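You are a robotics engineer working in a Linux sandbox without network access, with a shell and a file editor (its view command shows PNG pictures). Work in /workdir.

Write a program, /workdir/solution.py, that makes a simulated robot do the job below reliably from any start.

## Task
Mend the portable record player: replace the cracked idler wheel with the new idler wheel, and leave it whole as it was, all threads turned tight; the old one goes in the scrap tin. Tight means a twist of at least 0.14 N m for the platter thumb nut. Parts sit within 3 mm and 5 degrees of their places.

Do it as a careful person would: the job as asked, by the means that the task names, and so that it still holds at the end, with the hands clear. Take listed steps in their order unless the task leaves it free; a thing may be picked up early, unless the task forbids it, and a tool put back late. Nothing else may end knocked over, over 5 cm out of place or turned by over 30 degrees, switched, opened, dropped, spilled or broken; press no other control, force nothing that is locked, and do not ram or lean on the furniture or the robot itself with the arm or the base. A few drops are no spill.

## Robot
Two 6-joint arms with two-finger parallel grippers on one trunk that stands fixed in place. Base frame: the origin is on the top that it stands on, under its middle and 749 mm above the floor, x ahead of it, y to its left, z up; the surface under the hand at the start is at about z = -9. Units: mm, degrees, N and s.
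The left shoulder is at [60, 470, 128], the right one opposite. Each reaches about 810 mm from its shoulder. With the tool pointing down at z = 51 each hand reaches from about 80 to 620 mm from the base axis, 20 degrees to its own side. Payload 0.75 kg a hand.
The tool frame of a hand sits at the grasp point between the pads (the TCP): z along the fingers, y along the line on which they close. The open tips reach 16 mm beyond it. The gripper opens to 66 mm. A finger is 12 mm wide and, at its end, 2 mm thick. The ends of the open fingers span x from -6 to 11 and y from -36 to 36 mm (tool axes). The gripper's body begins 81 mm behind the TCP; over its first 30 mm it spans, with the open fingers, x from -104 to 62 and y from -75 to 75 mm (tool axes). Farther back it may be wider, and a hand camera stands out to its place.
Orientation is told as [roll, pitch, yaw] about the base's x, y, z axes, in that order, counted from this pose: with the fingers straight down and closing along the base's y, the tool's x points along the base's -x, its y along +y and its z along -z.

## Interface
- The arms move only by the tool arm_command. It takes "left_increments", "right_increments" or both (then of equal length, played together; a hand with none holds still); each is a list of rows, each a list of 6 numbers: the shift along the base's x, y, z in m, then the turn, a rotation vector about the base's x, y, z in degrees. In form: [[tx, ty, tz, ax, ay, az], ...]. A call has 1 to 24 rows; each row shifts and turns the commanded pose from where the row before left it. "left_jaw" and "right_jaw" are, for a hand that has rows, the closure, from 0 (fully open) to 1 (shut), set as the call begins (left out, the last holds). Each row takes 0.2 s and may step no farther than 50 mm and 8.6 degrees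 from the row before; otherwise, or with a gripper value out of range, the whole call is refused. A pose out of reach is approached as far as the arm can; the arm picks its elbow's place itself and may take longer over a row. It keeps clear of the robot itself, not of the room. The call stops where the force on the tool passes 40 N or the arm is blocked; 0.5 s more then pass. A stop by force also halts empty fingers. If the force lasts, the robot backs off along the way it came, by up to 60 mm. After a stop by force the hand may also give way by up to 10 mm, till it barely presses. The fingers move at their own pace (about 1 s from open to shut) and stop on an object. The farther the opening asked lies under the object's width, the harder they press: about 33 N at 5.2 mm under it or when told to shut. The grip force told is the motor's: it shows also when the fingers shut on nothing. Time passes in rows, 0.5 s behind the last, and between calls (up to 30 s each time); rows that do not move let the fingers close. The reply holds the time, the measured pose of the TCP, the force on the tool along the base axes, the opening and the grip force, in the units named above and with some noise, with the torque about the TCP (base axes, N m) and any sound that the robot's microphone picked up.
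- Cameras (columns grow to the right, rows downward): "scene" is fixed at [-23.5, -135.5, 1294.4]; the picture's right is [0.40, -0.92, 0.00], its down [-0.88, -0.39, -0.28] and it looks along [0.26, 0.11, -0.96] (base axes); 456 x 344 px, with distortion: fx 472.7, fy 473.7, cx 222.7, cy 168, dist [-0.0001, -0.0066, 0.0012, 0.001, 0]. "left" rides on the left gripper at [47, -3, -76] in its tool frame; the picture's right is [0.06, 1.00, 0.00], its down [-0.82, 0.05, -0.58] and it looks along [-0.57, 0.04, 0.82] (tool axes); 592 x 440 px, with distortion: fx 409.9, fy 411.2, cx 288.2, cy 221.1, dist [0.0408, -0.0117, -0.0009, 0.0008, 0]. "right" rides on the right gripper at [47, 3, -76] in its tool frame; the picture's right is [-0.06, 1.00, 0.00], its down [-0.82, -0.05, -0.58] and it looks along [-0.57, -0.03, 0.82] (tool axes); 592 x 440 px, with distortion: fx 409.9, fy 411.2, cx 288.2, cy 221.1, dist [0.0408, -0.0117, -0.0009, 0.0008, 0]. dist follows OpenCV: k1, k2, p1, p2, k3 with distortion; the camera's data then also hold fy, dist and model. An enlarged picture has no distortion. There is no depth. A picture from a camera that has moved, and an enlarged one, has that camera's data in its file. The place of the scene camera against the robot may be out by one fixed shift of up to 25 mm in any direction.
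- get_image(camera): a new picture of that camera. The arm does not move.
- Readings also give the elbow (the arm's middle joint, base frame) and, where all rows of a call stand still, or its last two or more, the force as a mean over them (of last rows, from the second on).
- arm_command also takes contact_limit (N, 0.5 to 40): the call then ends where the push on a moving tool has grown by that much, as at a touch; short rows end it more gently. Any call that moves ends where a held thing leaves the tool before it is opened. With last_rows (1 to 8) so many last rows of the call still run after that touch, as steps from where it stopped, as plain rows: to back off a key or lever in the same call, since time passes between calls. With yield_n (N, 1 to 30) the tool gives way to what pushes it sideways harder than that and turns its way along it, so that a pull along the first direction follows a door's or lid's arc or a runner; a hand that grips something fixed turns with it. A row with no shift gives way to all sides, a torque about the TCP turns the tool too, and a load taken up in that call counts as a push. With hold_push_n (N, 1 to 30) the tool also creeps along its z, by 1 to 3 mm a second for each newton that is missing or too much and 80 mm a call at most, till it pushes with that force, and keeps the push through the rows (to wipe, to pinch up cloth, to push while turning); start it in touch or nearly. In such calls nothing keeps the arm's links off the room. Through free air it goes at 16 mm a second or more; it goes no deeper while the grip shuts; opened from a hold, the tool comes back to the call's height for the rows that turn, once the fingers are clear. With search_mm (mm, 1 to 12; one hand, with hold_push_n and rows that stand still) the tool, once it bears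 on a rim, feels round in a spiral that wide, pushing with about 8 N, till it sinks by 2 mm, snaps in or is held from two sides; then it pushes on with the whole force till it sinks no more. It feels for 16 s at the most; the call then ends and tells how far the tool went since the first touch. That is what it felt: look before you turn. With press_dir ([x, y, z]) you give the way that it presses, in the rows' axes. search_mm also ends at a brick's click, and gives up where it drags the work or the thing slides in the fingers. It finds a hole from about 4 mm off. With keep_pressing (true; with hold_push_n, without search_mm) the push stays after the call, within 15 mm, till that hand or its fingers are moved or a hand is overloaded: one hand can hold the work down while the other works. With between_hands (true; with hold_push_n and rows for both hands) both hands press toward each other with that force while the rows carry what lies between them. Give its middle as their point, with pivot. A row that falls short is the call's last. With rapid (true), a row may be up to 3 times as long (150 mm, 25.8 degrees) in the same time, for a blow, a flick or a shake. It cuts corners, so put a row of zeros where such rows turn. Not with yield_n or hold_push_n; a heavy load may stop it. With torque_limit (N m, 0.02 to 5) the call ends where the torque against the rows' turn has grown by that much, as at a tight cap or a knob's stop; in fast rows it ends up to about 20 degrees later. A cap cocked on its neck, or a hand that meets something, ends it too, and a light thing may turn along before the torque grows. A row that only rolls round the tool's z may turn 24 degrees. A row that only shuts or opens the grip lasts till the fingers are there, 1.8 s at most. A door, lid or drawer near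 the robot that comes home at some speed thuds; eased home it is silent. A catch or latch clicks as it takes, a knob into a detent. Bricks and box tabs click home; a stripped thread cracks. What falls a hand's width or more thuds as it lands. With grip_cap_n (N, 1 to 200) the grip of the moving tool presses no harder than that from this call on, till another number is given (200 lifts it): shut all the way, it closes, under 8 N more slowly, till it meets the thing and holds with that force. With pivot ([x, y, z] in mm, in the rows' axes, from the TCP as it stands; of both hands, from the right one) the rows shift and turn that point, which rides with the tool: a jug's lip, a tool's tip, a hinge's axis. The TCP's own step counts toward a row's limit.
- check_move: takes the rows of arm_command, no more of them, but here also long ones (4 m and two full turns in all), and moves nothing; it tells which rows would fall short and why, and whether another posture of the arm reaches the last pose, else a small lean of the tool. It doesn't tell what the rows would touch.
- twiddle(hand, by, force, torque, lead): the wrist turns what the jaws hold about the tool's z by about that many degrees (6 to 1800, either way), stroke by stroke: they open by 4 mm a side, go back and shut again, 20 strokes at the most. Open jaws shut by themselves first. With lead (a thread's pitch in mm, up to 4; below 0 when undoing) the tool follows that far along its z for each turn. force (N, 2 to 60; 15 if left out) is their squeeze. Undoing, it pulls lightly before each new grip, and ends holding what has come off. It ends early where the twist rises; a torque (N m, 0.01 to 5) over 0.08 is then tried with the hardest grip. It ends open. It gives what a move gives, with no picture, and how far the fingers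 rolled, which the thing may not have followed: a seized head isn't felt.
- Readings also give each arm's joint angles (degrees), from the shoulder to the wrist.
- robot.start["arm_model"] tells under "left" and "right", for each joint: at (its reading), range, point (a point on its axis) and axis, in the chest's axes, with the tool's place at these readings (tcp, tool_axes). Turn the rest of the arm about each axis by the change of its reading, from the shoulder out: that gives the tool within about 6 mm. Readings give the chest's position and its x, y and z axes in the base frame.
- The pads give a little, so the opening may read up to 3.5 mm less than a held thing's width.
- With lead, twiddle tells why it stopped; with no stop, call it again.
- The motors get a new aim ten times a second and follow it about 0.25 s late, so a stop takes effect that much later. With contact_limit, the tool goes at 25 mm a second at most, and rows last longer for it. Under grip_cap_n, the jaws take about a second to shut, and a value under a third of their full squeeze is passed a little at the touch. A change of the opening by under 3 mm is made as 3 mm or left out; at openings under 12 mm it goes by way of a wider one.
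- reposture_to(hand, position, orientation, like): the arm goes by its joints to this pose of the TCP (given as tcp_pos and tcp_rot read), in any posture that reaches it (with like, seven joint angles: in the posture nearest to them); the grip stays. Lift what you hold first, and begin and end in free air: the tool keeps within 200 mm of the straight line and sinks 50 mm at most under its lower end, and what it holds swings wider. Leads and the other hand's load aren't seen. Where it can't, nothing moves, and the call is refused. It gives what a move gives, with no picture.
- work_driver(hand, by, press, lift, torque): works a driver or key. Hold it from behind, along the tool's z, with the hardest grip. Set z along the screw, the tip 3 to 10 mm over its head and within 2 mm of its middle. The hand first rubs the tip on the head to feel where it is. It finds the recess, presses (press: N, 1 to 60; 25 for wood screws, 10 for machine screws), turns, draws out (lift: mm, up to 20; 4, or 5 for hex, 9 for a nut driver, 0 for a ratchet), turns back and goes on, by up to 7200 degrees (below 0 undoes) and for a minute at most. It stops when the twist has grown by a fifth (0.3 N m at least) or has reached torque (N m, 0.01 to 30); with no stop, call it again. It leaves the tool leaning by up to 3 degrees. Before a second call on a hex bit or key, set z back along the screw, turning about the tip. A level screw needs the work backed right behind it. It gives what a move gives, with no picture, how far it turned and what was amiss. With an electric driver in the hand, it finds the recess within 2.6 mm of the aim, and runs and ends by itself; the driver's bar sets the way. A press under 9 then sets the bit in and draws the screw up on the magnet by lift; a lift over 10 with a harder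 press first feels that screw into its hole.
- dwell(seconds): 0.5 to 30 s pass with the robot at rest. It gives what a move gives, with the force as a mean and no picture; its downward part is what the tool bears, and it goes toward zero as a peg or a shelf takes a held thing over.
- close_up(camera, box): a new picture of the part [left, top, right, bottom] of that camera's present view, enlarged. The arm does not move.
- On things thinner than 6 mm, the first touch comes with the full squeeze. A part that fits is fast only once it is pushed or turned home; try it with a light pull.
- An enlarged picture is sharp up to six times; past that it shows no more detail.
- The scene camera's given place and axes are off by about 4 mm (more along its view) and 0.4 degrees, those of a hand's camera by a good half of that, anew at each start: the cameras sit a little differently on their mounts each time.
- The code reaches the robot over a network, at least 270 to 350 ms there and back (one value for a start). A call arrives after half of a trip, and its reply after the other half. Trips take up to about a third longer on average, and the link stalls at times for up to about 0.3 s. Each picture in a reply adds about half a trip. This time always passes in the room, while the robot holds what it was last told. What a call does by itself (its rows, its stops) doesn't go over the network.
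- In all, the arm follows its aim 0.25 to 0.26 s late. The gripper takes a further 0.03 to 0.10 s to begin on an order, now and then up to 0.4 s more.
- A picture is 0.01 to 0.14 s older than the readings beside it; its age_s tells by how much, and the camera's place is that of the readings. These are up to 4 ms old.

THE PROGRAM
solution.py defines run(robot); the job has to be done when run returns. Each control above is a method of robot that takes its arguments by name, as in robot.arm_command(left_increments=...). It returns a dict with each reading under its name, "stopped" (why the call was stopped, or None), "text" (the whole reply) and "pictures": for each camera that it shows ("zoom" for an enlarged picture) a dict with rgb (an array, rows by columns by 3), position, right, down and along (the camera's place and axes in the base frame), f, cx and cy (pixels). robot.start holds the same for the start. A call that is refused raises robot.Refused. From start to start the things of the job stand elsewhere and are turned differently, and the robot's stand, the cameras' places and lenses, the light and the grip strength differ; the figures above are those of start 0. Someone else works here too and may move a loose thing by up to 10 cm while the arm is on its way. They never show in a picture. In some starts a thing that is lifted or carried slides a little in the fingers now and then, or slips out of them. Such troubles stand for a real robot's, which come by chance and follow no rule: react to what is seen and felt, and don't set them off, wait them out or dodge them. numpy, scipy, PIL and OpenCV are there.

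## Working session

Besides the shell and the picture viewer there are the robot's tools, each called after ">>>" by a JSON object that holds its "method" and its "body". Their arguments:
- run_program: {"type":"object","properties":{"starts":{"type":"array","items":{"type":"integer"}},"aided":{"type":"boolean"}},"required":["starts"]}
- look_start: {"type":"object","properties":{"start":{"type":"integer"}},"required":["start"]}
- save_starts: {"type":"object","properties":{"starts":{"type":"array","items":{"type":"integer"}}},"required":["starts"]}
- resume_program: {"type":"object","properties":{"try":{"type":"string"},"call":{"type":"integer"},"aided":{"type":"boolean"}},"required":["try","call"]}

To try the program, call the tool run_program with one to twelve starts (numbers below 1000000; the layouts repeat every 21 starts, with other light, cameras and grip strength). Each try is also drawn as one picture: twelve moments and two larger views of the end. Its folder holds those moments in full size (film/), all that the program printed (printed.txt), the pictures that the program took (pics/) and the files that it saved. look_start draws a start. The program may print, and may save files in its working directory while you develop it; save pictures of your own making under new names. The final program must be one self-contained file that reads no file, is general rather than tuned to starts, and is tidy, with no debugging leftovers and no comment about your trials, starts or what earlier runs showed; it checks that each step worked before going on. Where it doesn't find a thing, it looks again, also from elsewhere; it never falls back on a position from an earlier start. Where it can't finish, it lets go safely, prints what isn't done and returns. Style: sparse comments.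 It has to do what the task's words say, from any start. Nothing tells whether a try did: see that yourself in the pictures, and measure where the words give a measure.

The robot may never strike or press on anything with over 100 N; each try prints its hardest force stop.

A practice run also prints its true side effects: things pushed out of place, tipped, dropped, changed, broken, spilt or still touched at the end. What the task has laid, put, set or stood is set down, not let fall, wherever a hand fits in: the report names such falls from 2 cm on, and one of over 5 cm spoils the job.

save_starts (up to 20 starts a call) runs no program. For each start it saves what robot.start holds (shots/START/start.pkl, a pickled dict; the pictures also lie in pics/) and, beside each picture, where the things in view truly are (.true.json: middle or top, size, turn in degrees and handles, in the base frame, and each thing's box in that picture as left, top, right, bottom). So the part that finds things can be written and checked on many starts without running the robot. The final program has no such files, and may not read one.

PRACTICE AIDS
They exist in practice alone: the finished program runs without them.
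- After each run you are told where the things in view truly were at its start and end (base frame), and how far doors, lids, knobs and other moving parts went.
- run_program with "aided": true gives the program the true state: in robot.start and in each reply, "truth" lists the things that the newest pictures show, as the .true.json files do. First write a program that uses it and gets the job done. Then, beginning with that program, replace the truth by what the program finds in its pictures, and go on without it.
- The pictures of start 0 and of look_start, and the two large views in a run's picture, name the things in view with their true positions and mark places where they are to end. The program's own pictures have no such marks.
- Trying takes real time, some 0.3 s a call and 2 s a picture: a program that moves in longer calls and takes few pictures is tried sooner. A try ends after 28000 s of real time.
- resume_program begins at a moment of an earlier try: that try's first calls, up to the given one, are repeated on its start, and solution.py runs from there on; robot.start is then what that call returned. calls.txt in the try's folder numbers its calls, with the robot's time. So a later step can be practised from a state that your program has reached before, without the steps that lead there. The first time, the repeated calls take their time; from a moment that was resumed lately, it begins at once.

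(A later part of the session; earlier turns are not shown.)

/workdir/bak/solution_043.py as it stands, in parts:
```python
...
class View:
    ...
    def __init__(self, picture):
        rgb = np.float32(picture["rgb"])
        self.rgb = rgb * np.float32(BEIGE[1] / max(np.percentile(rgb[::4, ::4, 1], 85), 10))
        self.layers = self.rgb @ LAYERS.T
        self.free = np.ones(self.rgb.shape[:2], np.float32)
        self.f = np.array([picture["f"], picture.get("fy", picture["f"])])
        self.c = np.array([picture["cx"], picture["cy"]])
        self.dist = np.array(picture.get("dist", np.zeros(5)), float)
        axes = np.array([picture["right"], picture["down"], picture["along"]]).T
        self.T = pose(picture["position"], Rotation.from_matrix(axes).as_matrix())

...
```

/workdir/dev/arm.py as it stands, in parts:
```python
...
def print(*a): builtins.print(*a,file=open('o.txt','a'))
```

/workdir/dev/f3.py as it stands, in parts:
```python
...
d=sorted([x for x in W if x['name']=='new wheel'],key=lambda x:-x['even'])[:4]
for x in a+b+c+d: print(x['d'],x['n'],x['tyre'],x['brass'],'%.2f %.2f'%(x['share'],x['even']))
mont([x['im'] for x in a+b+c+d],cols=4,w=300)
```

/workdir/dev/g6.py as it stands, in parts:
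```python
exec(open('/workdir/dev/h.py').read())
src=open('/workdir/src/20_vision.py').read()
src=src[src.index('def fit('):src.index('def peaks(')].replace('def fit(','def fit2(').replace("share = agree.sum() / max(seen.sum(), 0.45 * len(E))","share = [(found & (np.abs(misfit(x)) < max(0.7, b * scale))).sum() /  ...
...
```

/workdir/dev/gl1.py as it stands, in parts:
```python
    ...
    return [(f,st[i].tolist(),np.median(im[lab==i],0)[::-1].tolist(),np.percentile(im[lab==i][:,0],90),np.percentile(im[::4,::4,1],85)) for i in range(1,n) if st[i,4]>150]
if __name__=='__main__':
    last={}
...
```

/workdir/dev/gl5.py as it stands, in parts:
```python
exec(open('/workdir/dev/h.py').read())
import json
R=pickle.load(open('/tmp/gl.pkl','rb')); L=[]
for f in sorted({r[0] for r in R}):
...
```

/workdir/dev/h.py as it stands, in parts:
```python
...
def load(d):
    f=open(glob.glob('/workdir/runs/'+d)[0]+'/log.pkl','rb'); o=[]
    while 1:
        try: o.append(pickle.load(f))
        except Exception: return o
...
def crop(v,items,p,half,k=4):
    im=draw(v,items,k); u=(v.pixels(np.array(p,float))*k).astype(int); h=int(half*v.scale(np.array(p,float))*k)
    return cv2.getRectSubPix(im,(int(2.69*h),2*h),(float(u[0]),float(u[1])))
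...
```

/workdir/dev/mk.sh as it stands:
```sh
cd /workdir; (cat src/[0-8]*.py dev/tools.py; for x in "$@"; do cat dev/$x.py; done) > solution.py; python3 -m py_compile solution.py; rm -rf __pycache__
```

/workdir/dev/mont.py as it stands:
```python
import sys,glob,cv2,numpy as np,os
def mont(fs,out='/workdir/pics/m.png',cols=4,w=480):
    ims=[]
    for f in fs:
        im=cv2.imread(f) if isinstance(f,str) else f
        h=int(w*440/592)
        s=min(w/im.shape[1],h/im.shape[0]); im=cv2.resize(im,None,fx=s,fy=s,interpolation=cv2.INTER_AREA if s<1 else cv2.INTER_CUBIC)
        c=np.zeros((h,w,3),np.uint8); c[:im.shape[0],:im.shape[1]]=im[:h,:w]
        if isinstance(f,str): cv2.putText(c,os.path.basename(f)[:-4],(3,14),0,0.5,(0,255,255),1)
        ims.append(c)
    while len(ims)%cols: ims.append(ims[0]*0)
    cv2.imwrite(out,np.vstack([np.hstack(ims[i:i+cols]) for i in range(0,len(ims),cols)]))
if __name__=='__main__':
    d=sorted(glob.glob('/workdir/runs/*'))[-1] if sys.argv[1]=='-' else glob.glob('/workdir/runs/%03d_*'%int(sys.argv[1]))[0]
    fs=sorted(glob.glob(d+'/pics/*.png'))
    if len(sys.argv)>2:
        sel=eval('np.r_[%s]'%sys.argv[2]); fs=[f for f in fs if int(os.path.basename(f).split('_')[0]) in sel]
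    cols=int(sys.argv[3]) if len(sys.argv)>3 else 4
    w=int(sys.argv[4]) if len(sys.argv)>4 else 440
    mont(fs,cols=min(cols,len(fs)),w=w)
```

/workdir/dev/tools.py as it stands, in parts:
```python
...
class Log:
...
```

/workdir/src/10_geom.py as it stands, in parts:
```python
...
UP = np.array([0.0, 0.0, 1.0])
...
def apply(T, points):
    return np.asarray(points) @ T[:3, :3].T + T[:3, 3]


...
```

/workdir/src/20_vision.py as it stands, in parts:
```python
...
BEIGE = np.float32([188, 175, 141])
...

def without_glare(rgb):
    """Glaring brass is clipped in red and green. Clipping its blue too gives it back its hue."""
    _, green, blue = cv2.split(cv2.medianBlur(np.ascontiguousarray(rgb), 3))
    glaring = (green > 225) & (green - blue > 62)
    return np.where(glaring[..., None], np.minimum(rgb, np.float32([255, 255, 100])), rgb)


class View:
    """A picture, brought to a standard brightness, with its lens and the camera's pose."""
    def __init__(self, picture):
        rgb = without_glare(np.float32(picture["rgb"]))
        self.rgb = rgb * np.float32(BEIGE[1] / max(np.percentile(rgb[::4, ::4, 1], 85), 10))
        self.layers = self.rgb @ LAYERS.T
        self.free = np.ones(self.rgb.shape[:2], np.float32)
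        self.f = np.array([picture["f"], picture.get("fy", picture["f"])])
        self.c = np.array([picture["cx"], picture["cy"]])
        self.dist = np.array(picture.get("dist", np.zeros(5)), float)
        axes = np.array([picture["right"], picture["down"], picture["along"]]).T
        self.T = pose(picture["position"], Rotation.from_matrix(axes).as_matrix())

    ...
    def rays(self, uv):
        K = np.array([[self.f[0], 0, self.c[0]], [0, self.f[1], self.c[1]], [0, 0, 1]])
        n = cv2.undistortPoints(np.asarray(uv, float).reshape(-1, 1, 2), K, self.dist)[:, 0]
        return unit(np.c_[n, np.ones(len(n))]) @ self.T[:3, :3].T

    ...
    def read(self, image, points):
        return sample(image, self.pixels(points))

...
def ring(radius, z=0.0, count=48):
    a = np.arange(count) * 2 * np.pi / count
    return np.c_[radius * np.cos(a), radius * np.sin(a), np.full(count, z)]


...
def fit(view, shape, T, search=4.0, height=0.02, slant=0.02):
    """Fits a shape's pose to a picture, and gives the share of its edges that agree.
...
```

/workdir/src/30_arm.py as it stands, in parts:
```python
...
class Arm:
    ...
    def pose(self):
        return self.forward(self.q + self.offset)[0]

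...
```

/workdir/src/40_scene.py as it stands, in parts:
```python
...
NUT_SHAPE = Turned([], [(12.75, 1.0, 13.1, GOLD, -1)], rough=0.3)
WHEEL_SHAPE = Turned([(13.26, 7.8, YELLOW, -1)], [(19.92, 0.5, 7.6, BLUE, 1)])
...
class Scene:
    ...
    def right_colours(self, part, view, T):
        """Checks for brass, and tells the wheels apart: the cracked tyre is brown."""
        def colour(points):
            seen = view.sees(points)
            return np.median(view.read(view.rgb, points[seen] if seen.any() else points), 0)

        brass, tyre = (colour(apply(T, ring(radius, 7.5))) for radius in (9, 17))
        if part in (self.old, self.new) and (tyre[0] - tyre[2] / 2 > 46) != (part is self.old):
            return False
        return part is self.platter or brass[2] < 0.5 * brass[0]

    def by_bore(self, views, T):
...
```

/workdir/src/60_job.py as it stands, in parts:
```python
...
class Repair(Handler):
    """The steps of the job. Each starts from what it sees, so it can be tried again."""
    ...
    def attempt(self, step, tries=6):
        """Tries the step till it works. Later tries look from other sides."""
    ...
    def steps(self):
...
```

View /workdir/pics/m.png

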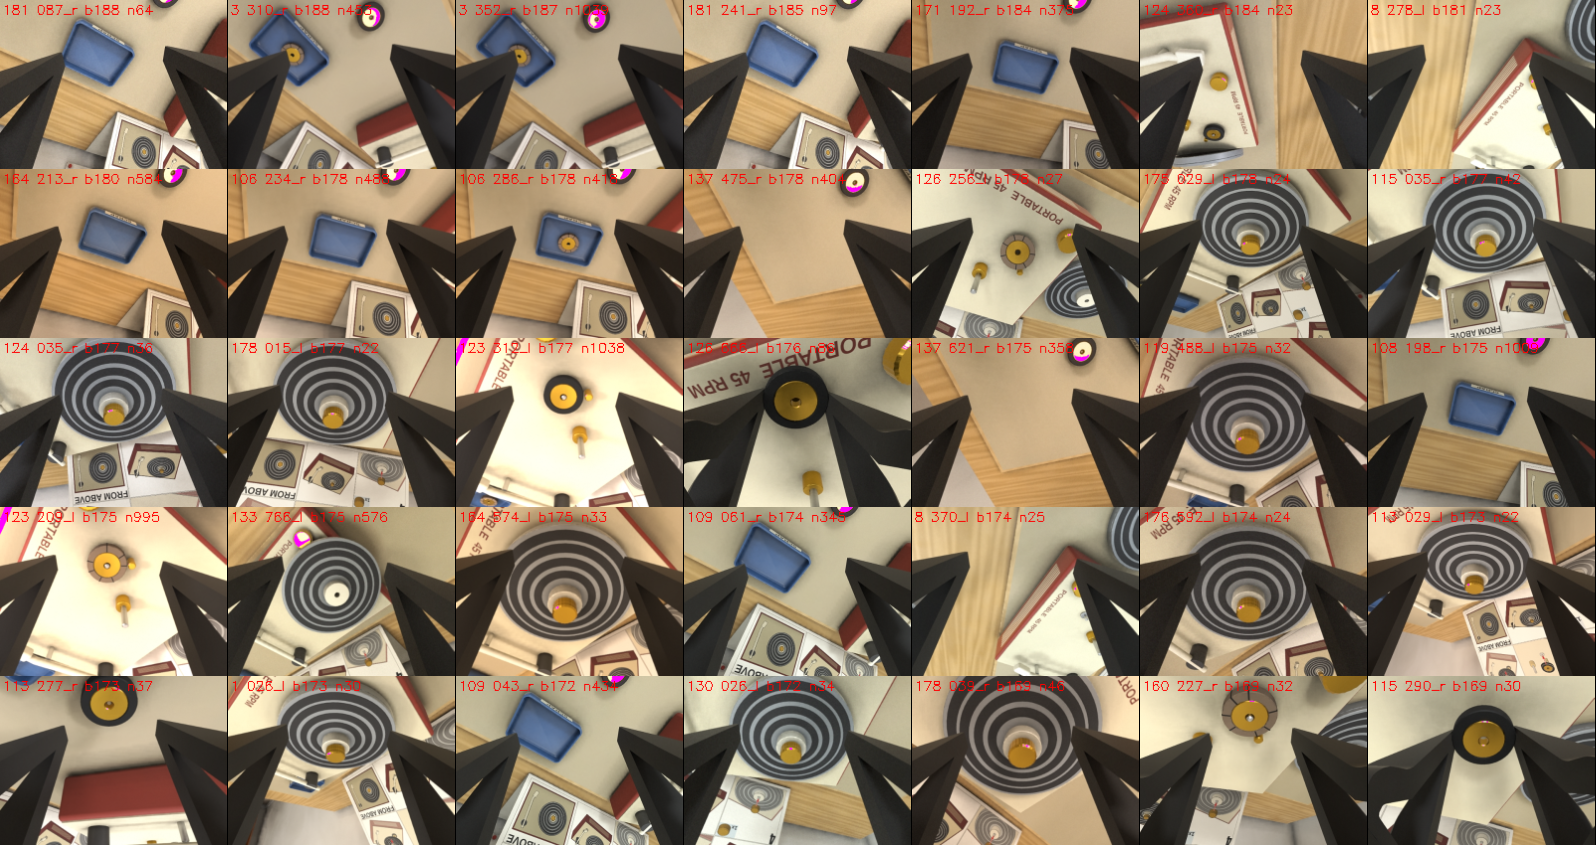

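```bash
cd /workdir && cat > dev/gl6.py <<'E'
exec(open('/workdir/dev/h.py').read())
import json
from multiprocessing import Pool
R=pickle.load(open('/tmp/gl.pkl','rb')); wg=without_glare
def one(r):
    global without_glare
    f,(x,y,w,h,a),c,_,_=r
    raw=cv2.imread(f)[:,:,::-1]; V=[]
    for without_glare in (lambda x:x,wg): V.append(View(dict(json.load(open(f[:-3]+'json')),rgb=raw)))
    v=V[1]; ray=v.rays([[x+w/2,y+h/2]])[0]; best=(0,)
    for name,sh,top,zs in (('wheel',WHEEL_SHAPE,8,(18,84)),('nut',NUT_SHAPE,14,(88,122))):
        for z in zs:
            p=v.T[:3,3]+ray*(z-v.T[2,3])/ray[2]-UP*top
            for u in V:
                T,s=fit(u,sh,pose(p),6,12,5)
                s+=.15*(name=='wheel')*(s>.6)
                if s>best[0]: best=(s,name,sh,T,top)
    if best[0]<.5: return None
    s,name,sh,T,top=best
    F=[fit(u,sh,T,5,8 if name=='wheel' else .3,.3) for u in V]
    col=[np.median(v.read(np.float32(im),apply(T,ring(9,7.5))),0) for im in (raw,v.rgb)]
    return f,name,F[0][1],F[1][1],(F[1][0]-F[0][0])[:3,3],col,crop(V[0],[(sh,F[1][0])],T[:3,3]+UP*top/2,26,3)
if __name__=='__main__':
    C=[r for r in R if r[2][1]>225 and r[1][1]>2 and .6<r[1][2]/r[1][3]<1.6 and r[1][4]>.6*r[1][2]*r[1][3] and 500<r[1][4]<9000]
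    print(len(C)); O=[o for o in Pool(2).map(one,C) if o]
    O.sort(key=lambda o:(o[1],-o[5][0][2])); ims=[]; n={}
    for f,name,s0,s1,d,col,im in O:
        k=(name,f.split('/')[3]); n[k]=n.get(k,0)+1; 
        if n[k]>1: continue
        n[name]=n.get(name,0)+1
        if n[name]>14: continue
        print(f.split('start')[1],name,'%.2f %.2f'%(s0,s1),d.round(1),col[0].round(),'ratio %.2f %.2f'%(col[0][2]/col[0][0],col[1][2]/col[1][0]))
        im=cv2.resize(im,(228,170)); cv2.putText(im,'%s %.2f %.2f'%(f.split('start')[1].split('/')[0],s0,s1),(2,14),0,.5,(0,0,255),2); ims.append(im)
    mont(ims,cols=7,w=228)
E
time python3 dev/gl6.py
```

```text
226
137/pics/538_left.png nut 0.72 0.72 [0. 0. 0.] [250. 244. 223.] ratio 0.89 0.89
136/pics/776_right.png nut 0.48 0.48 [0. 0. 0.] [249. 239. 219.] ratio 0.88 0.88
164/pics/379_left.png nut 0.52 0.52 [0. 0. 0.] [255. 244. 201.] ratio 0.79 0.79
178/pics/331_right.png nut 0.57 0.57 [0. 0. 0.] [249. 228. 195.] ratio 0.78 0.78
133/pics/766_left.png nut 0.55 0.40 [-0.  2.  0.] [255. 254. 181.] ratio 0.71 0.39
168/pics/000_left.png nut 0.85 0.85 [-0.2  0.1 -0. ] [255. 255. 156.] ratio 0.61 0.39
13/pics/000_left.png nut 0.87 0.85 [-0.1  0.1 -0. ] [253. 253. 156.] ratio 0.62 0.40
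128/pics/931_left.png nut 0.83 0.67 [-0.1  0.1 -0. ] [255. 252. 146.] ratio 0.57 0.39
2/pics/434_left.png nut 0.92 0.92 [-0.   0.2 -0. ] [254. 254. 140.] ratio 0.55 0.39
138/pics/856_left.png nut 0.91 0.85 [-0.   0.1 -0. ] [255. 248. 139.] ratio 0.55 0.39
8/pics/280_left.png nut 0.87 0.87 [-0.   0.1 -0. ] [255. 255. 129.] ratio 0.51 0.39
20/pics/398_left.png nut 0.77 0.70 [ 0.   0.1 -0. ] [255. 245. 127.] ratio 0.50 0.39
126/pics/003_left.png nut 0.87 0.87 [-0.  0. -0.] [255. 253. 119.] ratio 0.47 0.39
131/pics/252_right.png nut 0.67 0.47 [-0.1 -0.4 -0. ] [255. 243. 118.] ratio 0.46 0.39
152/pics/376_left.png wheel 0.56 0.56 [0. 0. 0.] [255. 254. 228.] ratio 0.89 0.89
161/pics/325_left.png wheel 0.50 0.50 [0. 0. 0.] [253. 242. 212.] ratio 0.84 0.84
3/pics/310_right.png wheel 1.00 1.00 [ 0.   0.3 -1.1] [255. 255. 197.] ratio 0.77 0.77
137/pics/475_right.png wheel 1.00 0.99 [-0.   0.1 -0.5] [255. 247. 194.] ratio 0.76 0.76
181/pics/171_right.png wheel 1.00 1.00 [ 0.1  0.  -0.3] [254. 254. 181.] ratio 0.71 0.39
130/pics/545_right.png wheel 1.00 1.00 [-0.   0.2 -0.5] [254. 254. 166.] ratio 0.65 0.39
6/pics/341_right.png wheel 1.00 1.00 [ 0.2  0.4 -1.7] [255. 255. 154.] ratio 0.60 0.39
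113/pics/053_right.png wheel 1.00 1.00 [ 0.4  0.4 -1.4] [255. 255. 152.] ratio 0.60 0.39
153/pics/221_right.png wheel 1.00 1.00 [ 0.1  0.2 -0.9] [255. 255. 150.] ratio 0.59 0.39
126/pics/494_right.png wheel 1.00 1.00 [-0.   0.4 -0.9] [255. 255. 147.] ratio 0.58 0.39
160/pics/050_right.png wheel 1.00 1.00 [ 0.1  0.  -0.3] [255. 254. 129.] ratio 0.51 0.39
16/pics/265_right.png wheel 1.00 1.00 [ 0.1  0.2 -0.9] [255. 253. 128.] ratio 0.50 0.39
7/pics/299_right.png wheel 1.00 1.00 [ 0.1  0.  -0.4] [255. 252. 128.] ratio 0.50 0.39
132/pics/214_right.png wheel 1.00 1.00 [ 0.1  0.2 -1. ] [255. 245. 126.] ratio 0.49 0.39
real	0m47.502s
user	1m22.790s
sys	0m10.088s
```

View /workdir/pics/m.png

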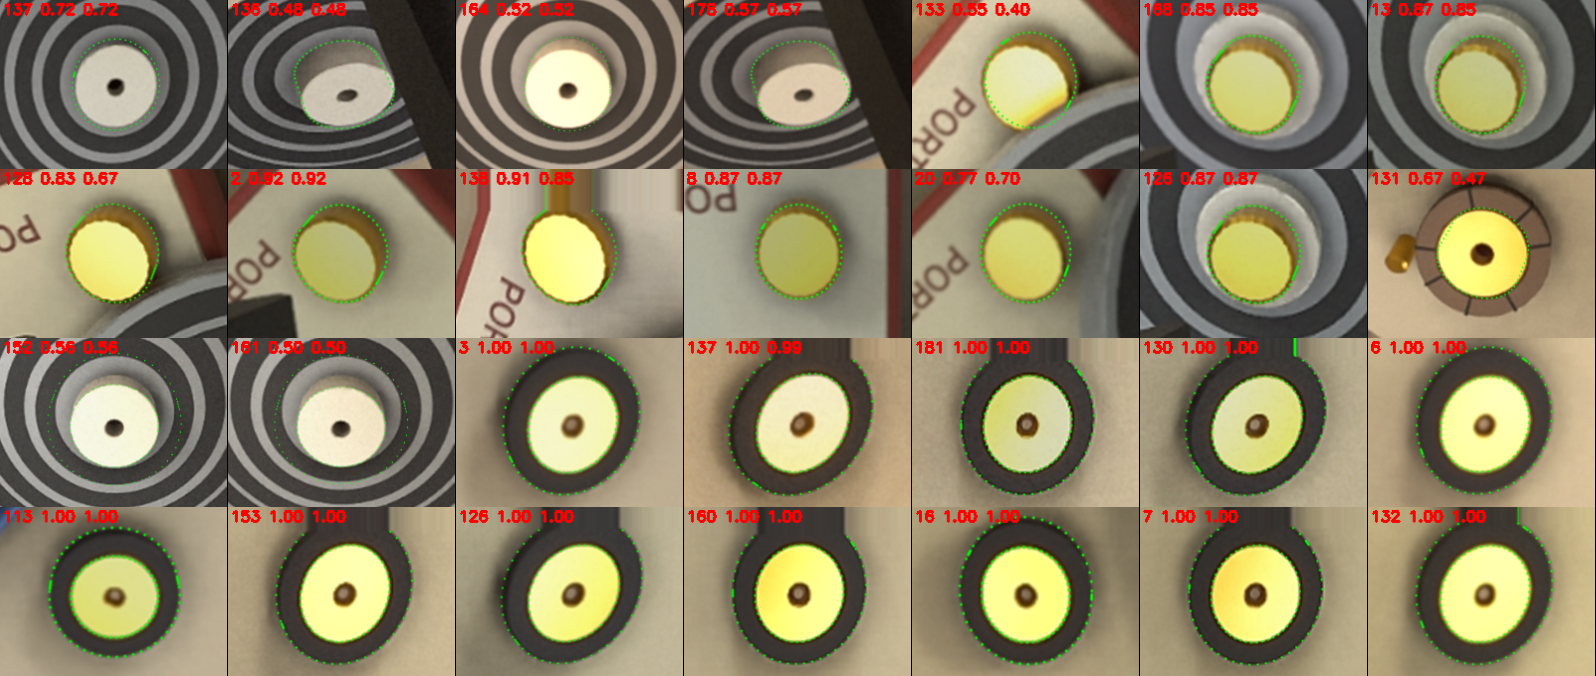

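```bash
cd /workdir && cat > /tmp/ed.py <<'E'
import glob
def rep(a,b):
    hits=[f for f in glob.glob('/workdir/src/*.py') if a in open(f).read()]
    assert len(hits)==1,(a,hits); s=open(hits[0]).read(); assert s.count(a)==1,a
    open(hits[0],'w').write(s.replace(a,b))
rep('''        rgb = without_glare(np.float32(picture["rgb"]))
        self.rgb = rgb * np.float32(BEIGE[1] / max(np.percentile(rgb[::4, ::4, 1], 85), 10))
''','''        rgb = np.float32(picture["rgb"])
        gain = np.float32(BEIGE[1] / max(np.percentile(rgb[::4, ::4, 1], 85), 10))
        self.rgb, self.white = rgb * gain, 255 * gain
''')
rep('''def without_glare(rgb):
    """Glaring brass is clipped in red and green. Clipping its blue too gives it back its hue."""
    _, green, blue = cv2.split(cv2.medianBlur(np.ascontiguousarray(rgb), 3))
    glaring = (green > 225) & (green - blue > 62)
    return np.where(glaring[..., None], np.minimum(rgb, np.float32([255, 255, 100])), rgb)


''','')
rep('''        """Checks for brass, and tells the wheels apart: the cracked tyre is brown."""
''','''        """Checks for brass, which pales where it glares, and tells the wheels apart: the cracked tyre is brown."""
''')
rep('''        return part is self.platter or brass[2] < 0.5 * brass[0]
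''','''        glaring = brass[1] > 0.92 * view.white
        return part is self.platter or brass[2] < (0.74 if glaring else 0.5) * brass[0]
''')
E
python3 /tmp/ed.py; python3 - <<'E'
f='/workdir/src/40_scene.py'; s=open(f).read(); print(repr(s[-40:])); print(repr(open('/workdir/src/50_hands.py').read()[:20])); print(repr(open('/workdir/src/20_vision.py').read()[-20:])); print(repr(open('/workdir/src/30_arm.py').read()[:20]))
E
python3 - <<'E'
import glob,re
fs=sorted(glob.glob('/workdir/src/*.py'))
for i,f in enumerate(fs):
    s=open(f).read().strip('\n')+'\n'
    open(f,'w').write(('\n\n' if i else '')+s)
E
cat src/*.py > solution.py; diff bak/solution_043.py solution.py; awk 'length>120' solution.py; python3 -m py_compile solution.py; rm -rf __pycache__; python3 -m pyflakes solution.py 2>&1 | head
```

```text
'1], CAPSTAN[0]))))\n        return True\n\n'
'\n\n# ----------------'
's((1, 3)), 2.0)[0])\n'
'\n# -----------------'
101c101,102
<         self.rgb = rgb * np.float32(BEIGE[1] / max(np.percentile(rgb[::4, ::4, 1], 85), 10))
---
>         gain = np.float32(BEIGE[1] / max(np.percentile(rgb[::4, ::4, 1], 85), 10))
>         self.rgb, self.white = rgb * gain, 255 * gain
332a334
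> 
783c785
<         """Checks for brass, and tells the wheels apart: the cracked tyre is brown."""
---
>         """Checks for brass, which pales where it glares, and tells the wheels apart: the cracked tyre is brown."""
791c793,794
<         return part is self.platter or brass[2] < 0.5 * brass[0]
---
>         glaring = brass[1] > 0.92 * view.white
>         return part is self.platter or brass[2] < (0.74 if glaring else 0.5) * brass[0]
872d874
< 
883a886
>         self.swing = 0.0
934c937
<         R = aim(arm.bearing(point) + swing, lean)
---
>         R = aim(arm.bearing(point) + self.swing + swing, lean)
1340c1343
<         self.reach_for(nut, aim(self.arm.bearing(nut.place)))
---
>         self.reach_for(nut, aim(self.arm.bearing(nut.place) + self.swing))
1478c1481
<             self.reach_for(nut, aim(arm.bearing(spindle)))
---
>             self.reach_for(nut, aim(arm.bearing(spindle) + self.swing))
1498a1502
>         """Tries the step till it works. Later tries look from other sides."""
1499a1504
>             self.swing = 35.0 * (-1) ** failures if failures > 1 else 0.0
python3.13: No module named pyflakes
```

```bash
cd /workdir && cat > dev/gl7.py <<'E'
def run(robot):
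    sign=1 if int(abs(robot.start['left_tcp_pos'][0])*10)%2 else -1
    robot=Log(robot); print('swing',35*sign)
    Repair.swing=property(lambda s:35.0*sign,lambda s,v:None)
    View.white=property(lambda s:1e9,lambda s,v:None)
    w=Repair(robot)
    for step,words in w.steps():
        if not w.attempt(step): print('FAILED',words); break
    w.attempt(w.withdraw)
E
sh dev/mk.sh gl7
```

```text
(no output)
```

>>> {"method": "run_program", "body": {"starts": [181,160,175,177,164,179], "aided": true}}

```text
start 181: the program ran to its end; ended at 728 s after 431 calls; force stops 0; side effects: none; picture: runs/045_start181/film.png
truly, at the start (base frame, mm): portable record player middle [359.0, 21.0, 59.0], turned -75.0 degrees; new idler wheel middle [297.0, -245.0, 17.0], turned -94.0 degrees; turntable platter middle [358.0, 57.0, 88.0], turned -75.0 degrees; platter thumb nut middle [358.0, 57.0, 111.0], turned -75.0 degrees; phono scrap top [430.0, -291.0, 9.0], turned -93.0 degrees; scrap tin middle [430.0, -291.0, 16.0], turned -93.0 degrees; record player project board middle [369.0, -8.0, 7.0], turned -93.0 degrees; record player leaflet middle [651.0, 24.0, 129.0], turned -92.0 degrees
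truly, at the end (base frame, mm): portable record player middle [359.0, 21.0, 59.0], turned -75.0 degrees; turntable platter middle [358.0, 57.0, 88.0], turned -75.0 degrees; platter thumb nut middle [358.0, 57.0, 111.0], turned 140.0 degrees; cracked idler wheel middle [436.0, -291.0, 13.0], turned -96.0 degrees; phono scrap top [430.0, -292.0, 9.0], turned -93.0 degrees; scrap tin middle [430.0, -292.0, 16.0], turned -93.0 degrees
swing -35
The thumb nut holds a twist of 0.24 N m.

start 160: the program ran to its end; ended at 827 s after 478 calls; force stops 0; side effects: none; picture: runs/045_start160/film.png
truly, at the start (base frame, mm): portable record player middle [359.0, 21.0, 62.0], turned -75.0 degrees; new idler wheel middle [297.0, -245.0, 20.0], turned -94.0 degrees; turntable platter middle [358.0, 57.0, 91.0], turned -75.0 degrees; platter thumb nut middle [358.0, 57.0, 113.0], turned -75.0 degrees; phono scrap top [430.0, -291.0, 12.0], turned -93.0 degrees; record player project board middle [369.0, -8.0, 10.0], turned -93.0 degrees; scrap tin middle [430.0, -291.0, 19.0], turned -93.0 degrees; record player leaflet middle [651.0, 24.0, 131.0], turned -92.0 degrees
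truly, at the end (base frame, mm): portable record player middle [359.0, 21.0, 62.0], turned -75.0 degrees; turntable platter middle [358.0, 57.0, 91.0], turned -90.0 degrees; platter thumb nut middle [358.0, 57.0, 113.0], turned 156.0 degrees; cracked idler wheel middle [437.0, -293.0, 16.0], turned -96.0 degrees; phono scrap top [430.0, -292.0, 12.0], turned -93.0 degrees; scrap tin middle [430.0, -292.0, 19.0], turned -93.0 degrees
swing -35
The thumb nut holds a twist of 0.27 N m.

start 175: the program ran to its end; ended at 862 s after 533 calls; force stops 0; side effects: none; picture: runs/045_start175/film.png
truly, at the start (base frame, mm): portable record player middle [314.0, 133.0, 61.0], turned -86.0 degrees; new idler wheel middle [284.0, -247.0, 19.0], turned -91.0 degrees; turntable platter middle [320.0, 169.0, 90.0], turned -86.0 degrees; platter thumb nut middle [320.0, 169.0, 113.0], turned -86.0 degrees; phono scrap top [420.0, -286.0, 11.0], turned -89.0 degrees; record player project board middle [342.0, -7.0, 9.0], turned -89.0 degrees; scrap tin middle [420.0, -286.0, 18.0], turned -89.0 degrees; record player leaflet middle [612.0, -4.0, 130.0], turned -89.0 degrees
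truly, at the end (base frame, mm): portable record player middle [314.0, 133.0, 61.0], turned -86.0 degrees; turntable platter middle [319.0, 168.0, 90.0], turned -85.0 degrees; platter thumb nut middle [319.0, 169.0, 113.0], turned 137.0 degrees; cracked idler wheel middle [426.0, -287.0, 15.0], turned 142.0 degrees; phono scrap top [420.0, -287.0, 11.0], turned -89.0 degrees; scrap tin middle [420.0, -287.0, 18.0], turned -89.0 degrees
swing -35
The thumb nut holds a twist of 0.26 N m.

start 177: the program ran to its end; ended at 779 s after 437 calls; force stops 0; side effects: none; picture: runs/045_start177/film.png
truly, at the start (base frame, mm): portable record player middle [373.0, -91.0, 59.0], turned -84.0 degrees; new idler wheel middle [289.0, -297.0, 17.0], turned -96.0 degrees; turntable platter middle [378.0, -56.0, 88.0], turned -84.0 degrees; platter thumb nut middle [378.0, -56.0, 111.0], turned -84.0 degrees; phono scrap top [420.0, -348.0, 9.0], turned -95.0 degrees; scrap tin middle [420.0, -348.0, 16.0], turned -95.0 degrees; record player project board middle [369.0, -63.0, 7.0], turned -95.0 degrees; record player leaflet middle [648.0, -132.0, 129.0], turned -95.0 degrees
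truly, at the end (base frame, mm): portable record player middle [374.0, -91.0, 59.0], turned -85.0 degrees; turntable platter middle [378.0, -56.0, 88.0], turned -87.0 degrees; platter thumb nut middle [378.0, -55.0, 111.0], turned 122.0 degrees; cracked idler wheel middle [427.0, -349.0, 13.0], turned -84.0 degrees; phono scrap top [421.0, -348.0, 9.0], turned -95.0 degrees; scrap tin middle [421.0, -348.0, 16.0], turned -95.0 degrees; record player project board middle [369.0, -63.0, 7.0], turned -95.0 degrees; record player leaflet middle [648.0, -132.0, 129.0], turned -95.0 degrees
swing -35
The thumb nut holds a twist of 0.25 N m.

start 164: the program ran to its end; ended at 914 s after 522 calls; force stops 0; side effects: none; picture: runs/045_start164/film.png
truly, at the start (base frame, mm): portable record player middle [357.0, 104.0, 57.0], turned -84.0 degrees; new idler wheel middle [289.0, -250.0, 15.0], turned -92.0 degrees; turntable platter middle [361.0, 140.0, 86.0], turned -84.0 degrees; platter thumb nut middle [361.0, 140.0, 109.0], turned -84.0 degrees; phono scrap top [424.0, -292.0, 7.0], turned -91.0 degrees; record player project board middle [354.0, -11.0, 5.0], turned -91.0 degrees; scrap tin middle [424.0, -292.0, 14.0], turned -91.0 degrees; record player leaflet middle [643.0, 59.0, 127.0], turned -92.0 degrees
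truly, at the end (base frame, mm): portable record player middle [357.0, 105.0, 57.0], turned -84.0 degrees; turntable platter middle [361.0, 140.0, 86.0], turned -85.0 degrees; platter thumb nut middle [361.0, 140.0, 109.0], turned 146.0 degrees; cracked idler wheel middle [427.0, -294.0, 11.0], turned 148.0 degrees; phono scrap top [424.0, -293.0, 7.0], turned -91.0 degrees; scrap tin middle [424.0, -293.0, 14.0], turned -91.0 degrees
swing -35
The thumb nut holds a twist of 0.27 N m.

start 179: the program ran to its end; ended at 937 s after 557 calls; force stops 0; side effects: none; picture: runs/045_start179/film.png
truly, at the start (base frame, mm): portable record player middle [338.0, 71.0, 58.0], turned -66.0 degrees; new idler wheel middle [311.0, -300.0, 16.0], turned -85.0 degrees; turntable platter middle [331.0, 106.0, 87.0], turned -66.0 degrees; platter thumb nut middle [331.0, 106.0, 109.0], turned -66.0 degrees; phono scrap top [281.0, -196.0, 8.0], turned 34.0 degrees; scrap tin middle [281.0, -196.0, 15.0], turned 34.0 degrees; record player project board middle [345.0, -55.0, 6.0], turned -84.0 degrees; record player leaflet middle [620.0, 38.0, 127.0], turned -85.0 degrees
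truly, at the end (base frame, mm): portable record player middle [337.0, 72.0, 58.0], turned -66.0 degrees; turntable platter middle [331.0, 106.0, 87.0], turned -66.0 degrees; platter thumb nut middle [331.0, 107.0, 109.0], turned 148.0 degrees; cracked idler wheel middle [290.0, -196.0, 12.0], turned -128.0 degrees; phono scrap top [284.0, -196.0, 8.0], turned 34.0 degrees; scrap tin middle [284.0, -196.0, 15.0], turned 34.0 degrees; record player project board middle [345.0, -55.0, 6.0], turned -84.0 degrees
swing -35
Trouble: the platter does not sit well in the fingers.
Trouble: the left hand was stopped: stopped in row 1 (left hand): the held thing left the tool; the commanded pose is now the measured one.
The thumb nut holds a twist of 0.25 N m.
```

```bash
cd /workdir && cat src/*.py > solution.py
```

```text
(no output)
```

```bash
cd /workdir && sed -i 's/^    sign=.*/    sign=1/' dev/gl7.py && sh dev/mk.sh gl7
```

```text
(no output)
```

>>> {"method": "run_program", "body": {"starts": [181,174,176,169], "aided": true}}

```text
start 181: the program ran to its end; ended at 749 s after 454 calls; force stops 0; side effects: none; picture: runs/046_start181/film.png
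truly, at the start (base frame, mm): portable record player middle [359.0, 21.0, 59.0], turned -75.0 degrees; new idler wheel middle [297.0, -245.0, 17.0], turned -94.0 degrees; turntable platter middle [358.0, 57.0, 88.0], turned -75.0 degrees; platter thumb nut middle [358.0, 57.0, 111.0], turned -75.0 degrees; phono scrap top [430.0, -291.0, 9.0], turned -93.0 degrees; scrap tin middle [430.0, -291.0, 16.0], turned -93.0 degrees; record player project board middle [369.0, -8.0, 7.0], turned -93.0 degrees; record player leaflet middle [651.0, 24.0, 129.0], turned -92.0 degrees
truly, at the end (base frame, mm): portable record player middle [359.0, 21.0, 59.0], turned -75.0 degrees; turntable platter middle [358.0, 56.0, 88.0], turned -75.0 degrees; platter thumb nut middle [358.0, 57.0, 111.0], turned 144.0 degrees; cracked idler wheel middle [433.0, -288.0, 13.0], turned -95.0 degrees; phono scrap top [430.0, -291.0, 9.0], turned -93.0 degrees; scrap tin middle [430.0, -291.0, 16.0], turned -93.0 degrees
swing 35
The thumb nut holds a twist of 0.24 N m.

start 174: the program ran to its end; ended at 856 s after 513 calls; force stops 0; side effects: none; picture: runs/046_start174/film.png
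truly, at the start (base frame, mm): portable record player middle [364.0, 41.0, 57.0], turned -87.0 degrees; new idler wheel middle [332.0, -235.0, 15.0], turned -87.0 degrees; turntable platter middle [370.0, 76.0, 86.0], turned -87.0 degrees; platter thumb nut middle [370.0, 76.0, 109.0], turned -87.0 degrees; phono scrap top [441.0, -219.0, 7.0], turned 104.0 degrees; scrap tin middle [441.0, -219.0, 14.0], turned 104.0 degrees; record player project board middle [376.0, 8.0, 5.0], turned -86.0 degrees; record player leaflet middle [651.0, 31.0, 126.0], turned -86.0 degrees
truly, at the end (base frame, mm): portable record player middle [364.0, 41.0, 57.0], turned -87.0 degrees; turntable platter middle [370.0, 77.0, 86.0], turned -87.0 degrees; platter thumb nut middle [370.0, 77.0, 109.0], turned 145.0 degrees; cracked idler wheel middle [443.0, -213.0, 11.0], turned 176.0 degrees; phono scrap top [442.0, -219.0, 7.0], turned 104.0 degrees; scrap tin middle [442.0, -219.0, 14.0], turned 104.0 degrees
swing 35
The thumb nut holds a twist of 0.24 N m.

start 176: the program ran to its end; ended at 943 s after 546 calls; force stops 0; side effects: none; picture: runs/046_start176/film.png
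truly, at the start (base frame, mm): portable record player middle [354.0, -10.0, 59.0], turned -112.0 degrees; new idler wheel middle [291.0, -245.0, 17.0], turned -94.0 degrees; turntable platter middle [374.0, 20.0, 88.0], turned -112.0 degrees; platter thumb nut middle [374.0, 20.0, 111.0], turned -112.0 degrees; phono scrap top [283.0, -340.0, 9.0], turned -91.0 degrees; scrap tin middle [283.0, -340.0, 16.0], turned -91.0 degrees; record player leaflet middle [642.0, -51.0, 129.0], turned -94.0 degrees; record player project board middle [362.0, -8.0, 7.0], turned -93.0 degrees
truly, at the end (base frame, mm): portable record player middle [354.0, -9.0, 59.0], turned -112.0 degrees; turntable platter middle [374.0, 20.0, 88.0], turned -113.0 degrees; platter thumb nut middle [374.0, 21.0, 111.0], turned 112.0 degrees; cracked idler wheel middle [283.0, -337.0, 13.0], turned 162.0 degrees; phono scrap top [284.0, -341.0, 9.0], turned -91.0 degrees; scrap tin middle [284.0, -341.0, 16.0], turned -91.0 degrees
swing 35
The thumb nut holds a twist of 0.26 N m.

start 169: the program ran to its end; ended at 838 s after 513 calls; force stops 0; side effects: none; picture: runs/046_start169/film.png
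truly, at the start (base frame, mm): portable record player middle [355.0, -26.0, 62.0], turned -102.0 degrees; new idler wheel middle [328.0, -267.0, 20.0], turned -87.0 degrees; turntable platter middle [370.0, 7.0, 91.0], turned -102.0 degrees; platter thumb nut middle [370.0, 7.0, 114.0], turned -102.0 degrees; phono scrap top [466.0, -297.0, 12.0], turned -86.0 degrees; scrap tin middle [466.0, -297.0, 19.0], turned -86.0 degrees; record player project board middle [371.0, -23.0, 10.0], turned -86.0 degrees; record player leaflet middle [645.0, -17.0, 131.0], turned -86.0 degrees
truly, at the end (base frame, mm): portable record player middle [354.0, -25.0, 62.0], turned -101.0 degrees; turntable platter middle [369.0, 8.0, 91.0], turned -103.0 degrees; platter thumb nut middle [369.0, 8.0, 114.0], turned 95.0 degrees; cracked idler wheel middle [471.0, -289.0, 16.0], turned -99.0 degrees; phono scrap top [466.0, -297.0, 12.0], turned -86.0 degrees; scrap tin middle [466.0, -297.0, 19.0], turned -86.0 degrees; record player project board middle [371.0, -23.0, 10.0], turned -86.0 degrees
swing 35
The thumb nut holds a twist of 0.26 N m.
```

```bash
cd /workdir && cat src/*.py > solution.py
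```

```text
(no output)
```

```bash
cd /workdir && cat src/*.py | diff - solution.py && grep -c -E "truth|pickle|open\(|dbg" solution.py; cp solution.py bak/solution_047.py; df -h /workdir | tail -1
```

```text
0
/dev/vda        252G   14G   68G  17% /
```

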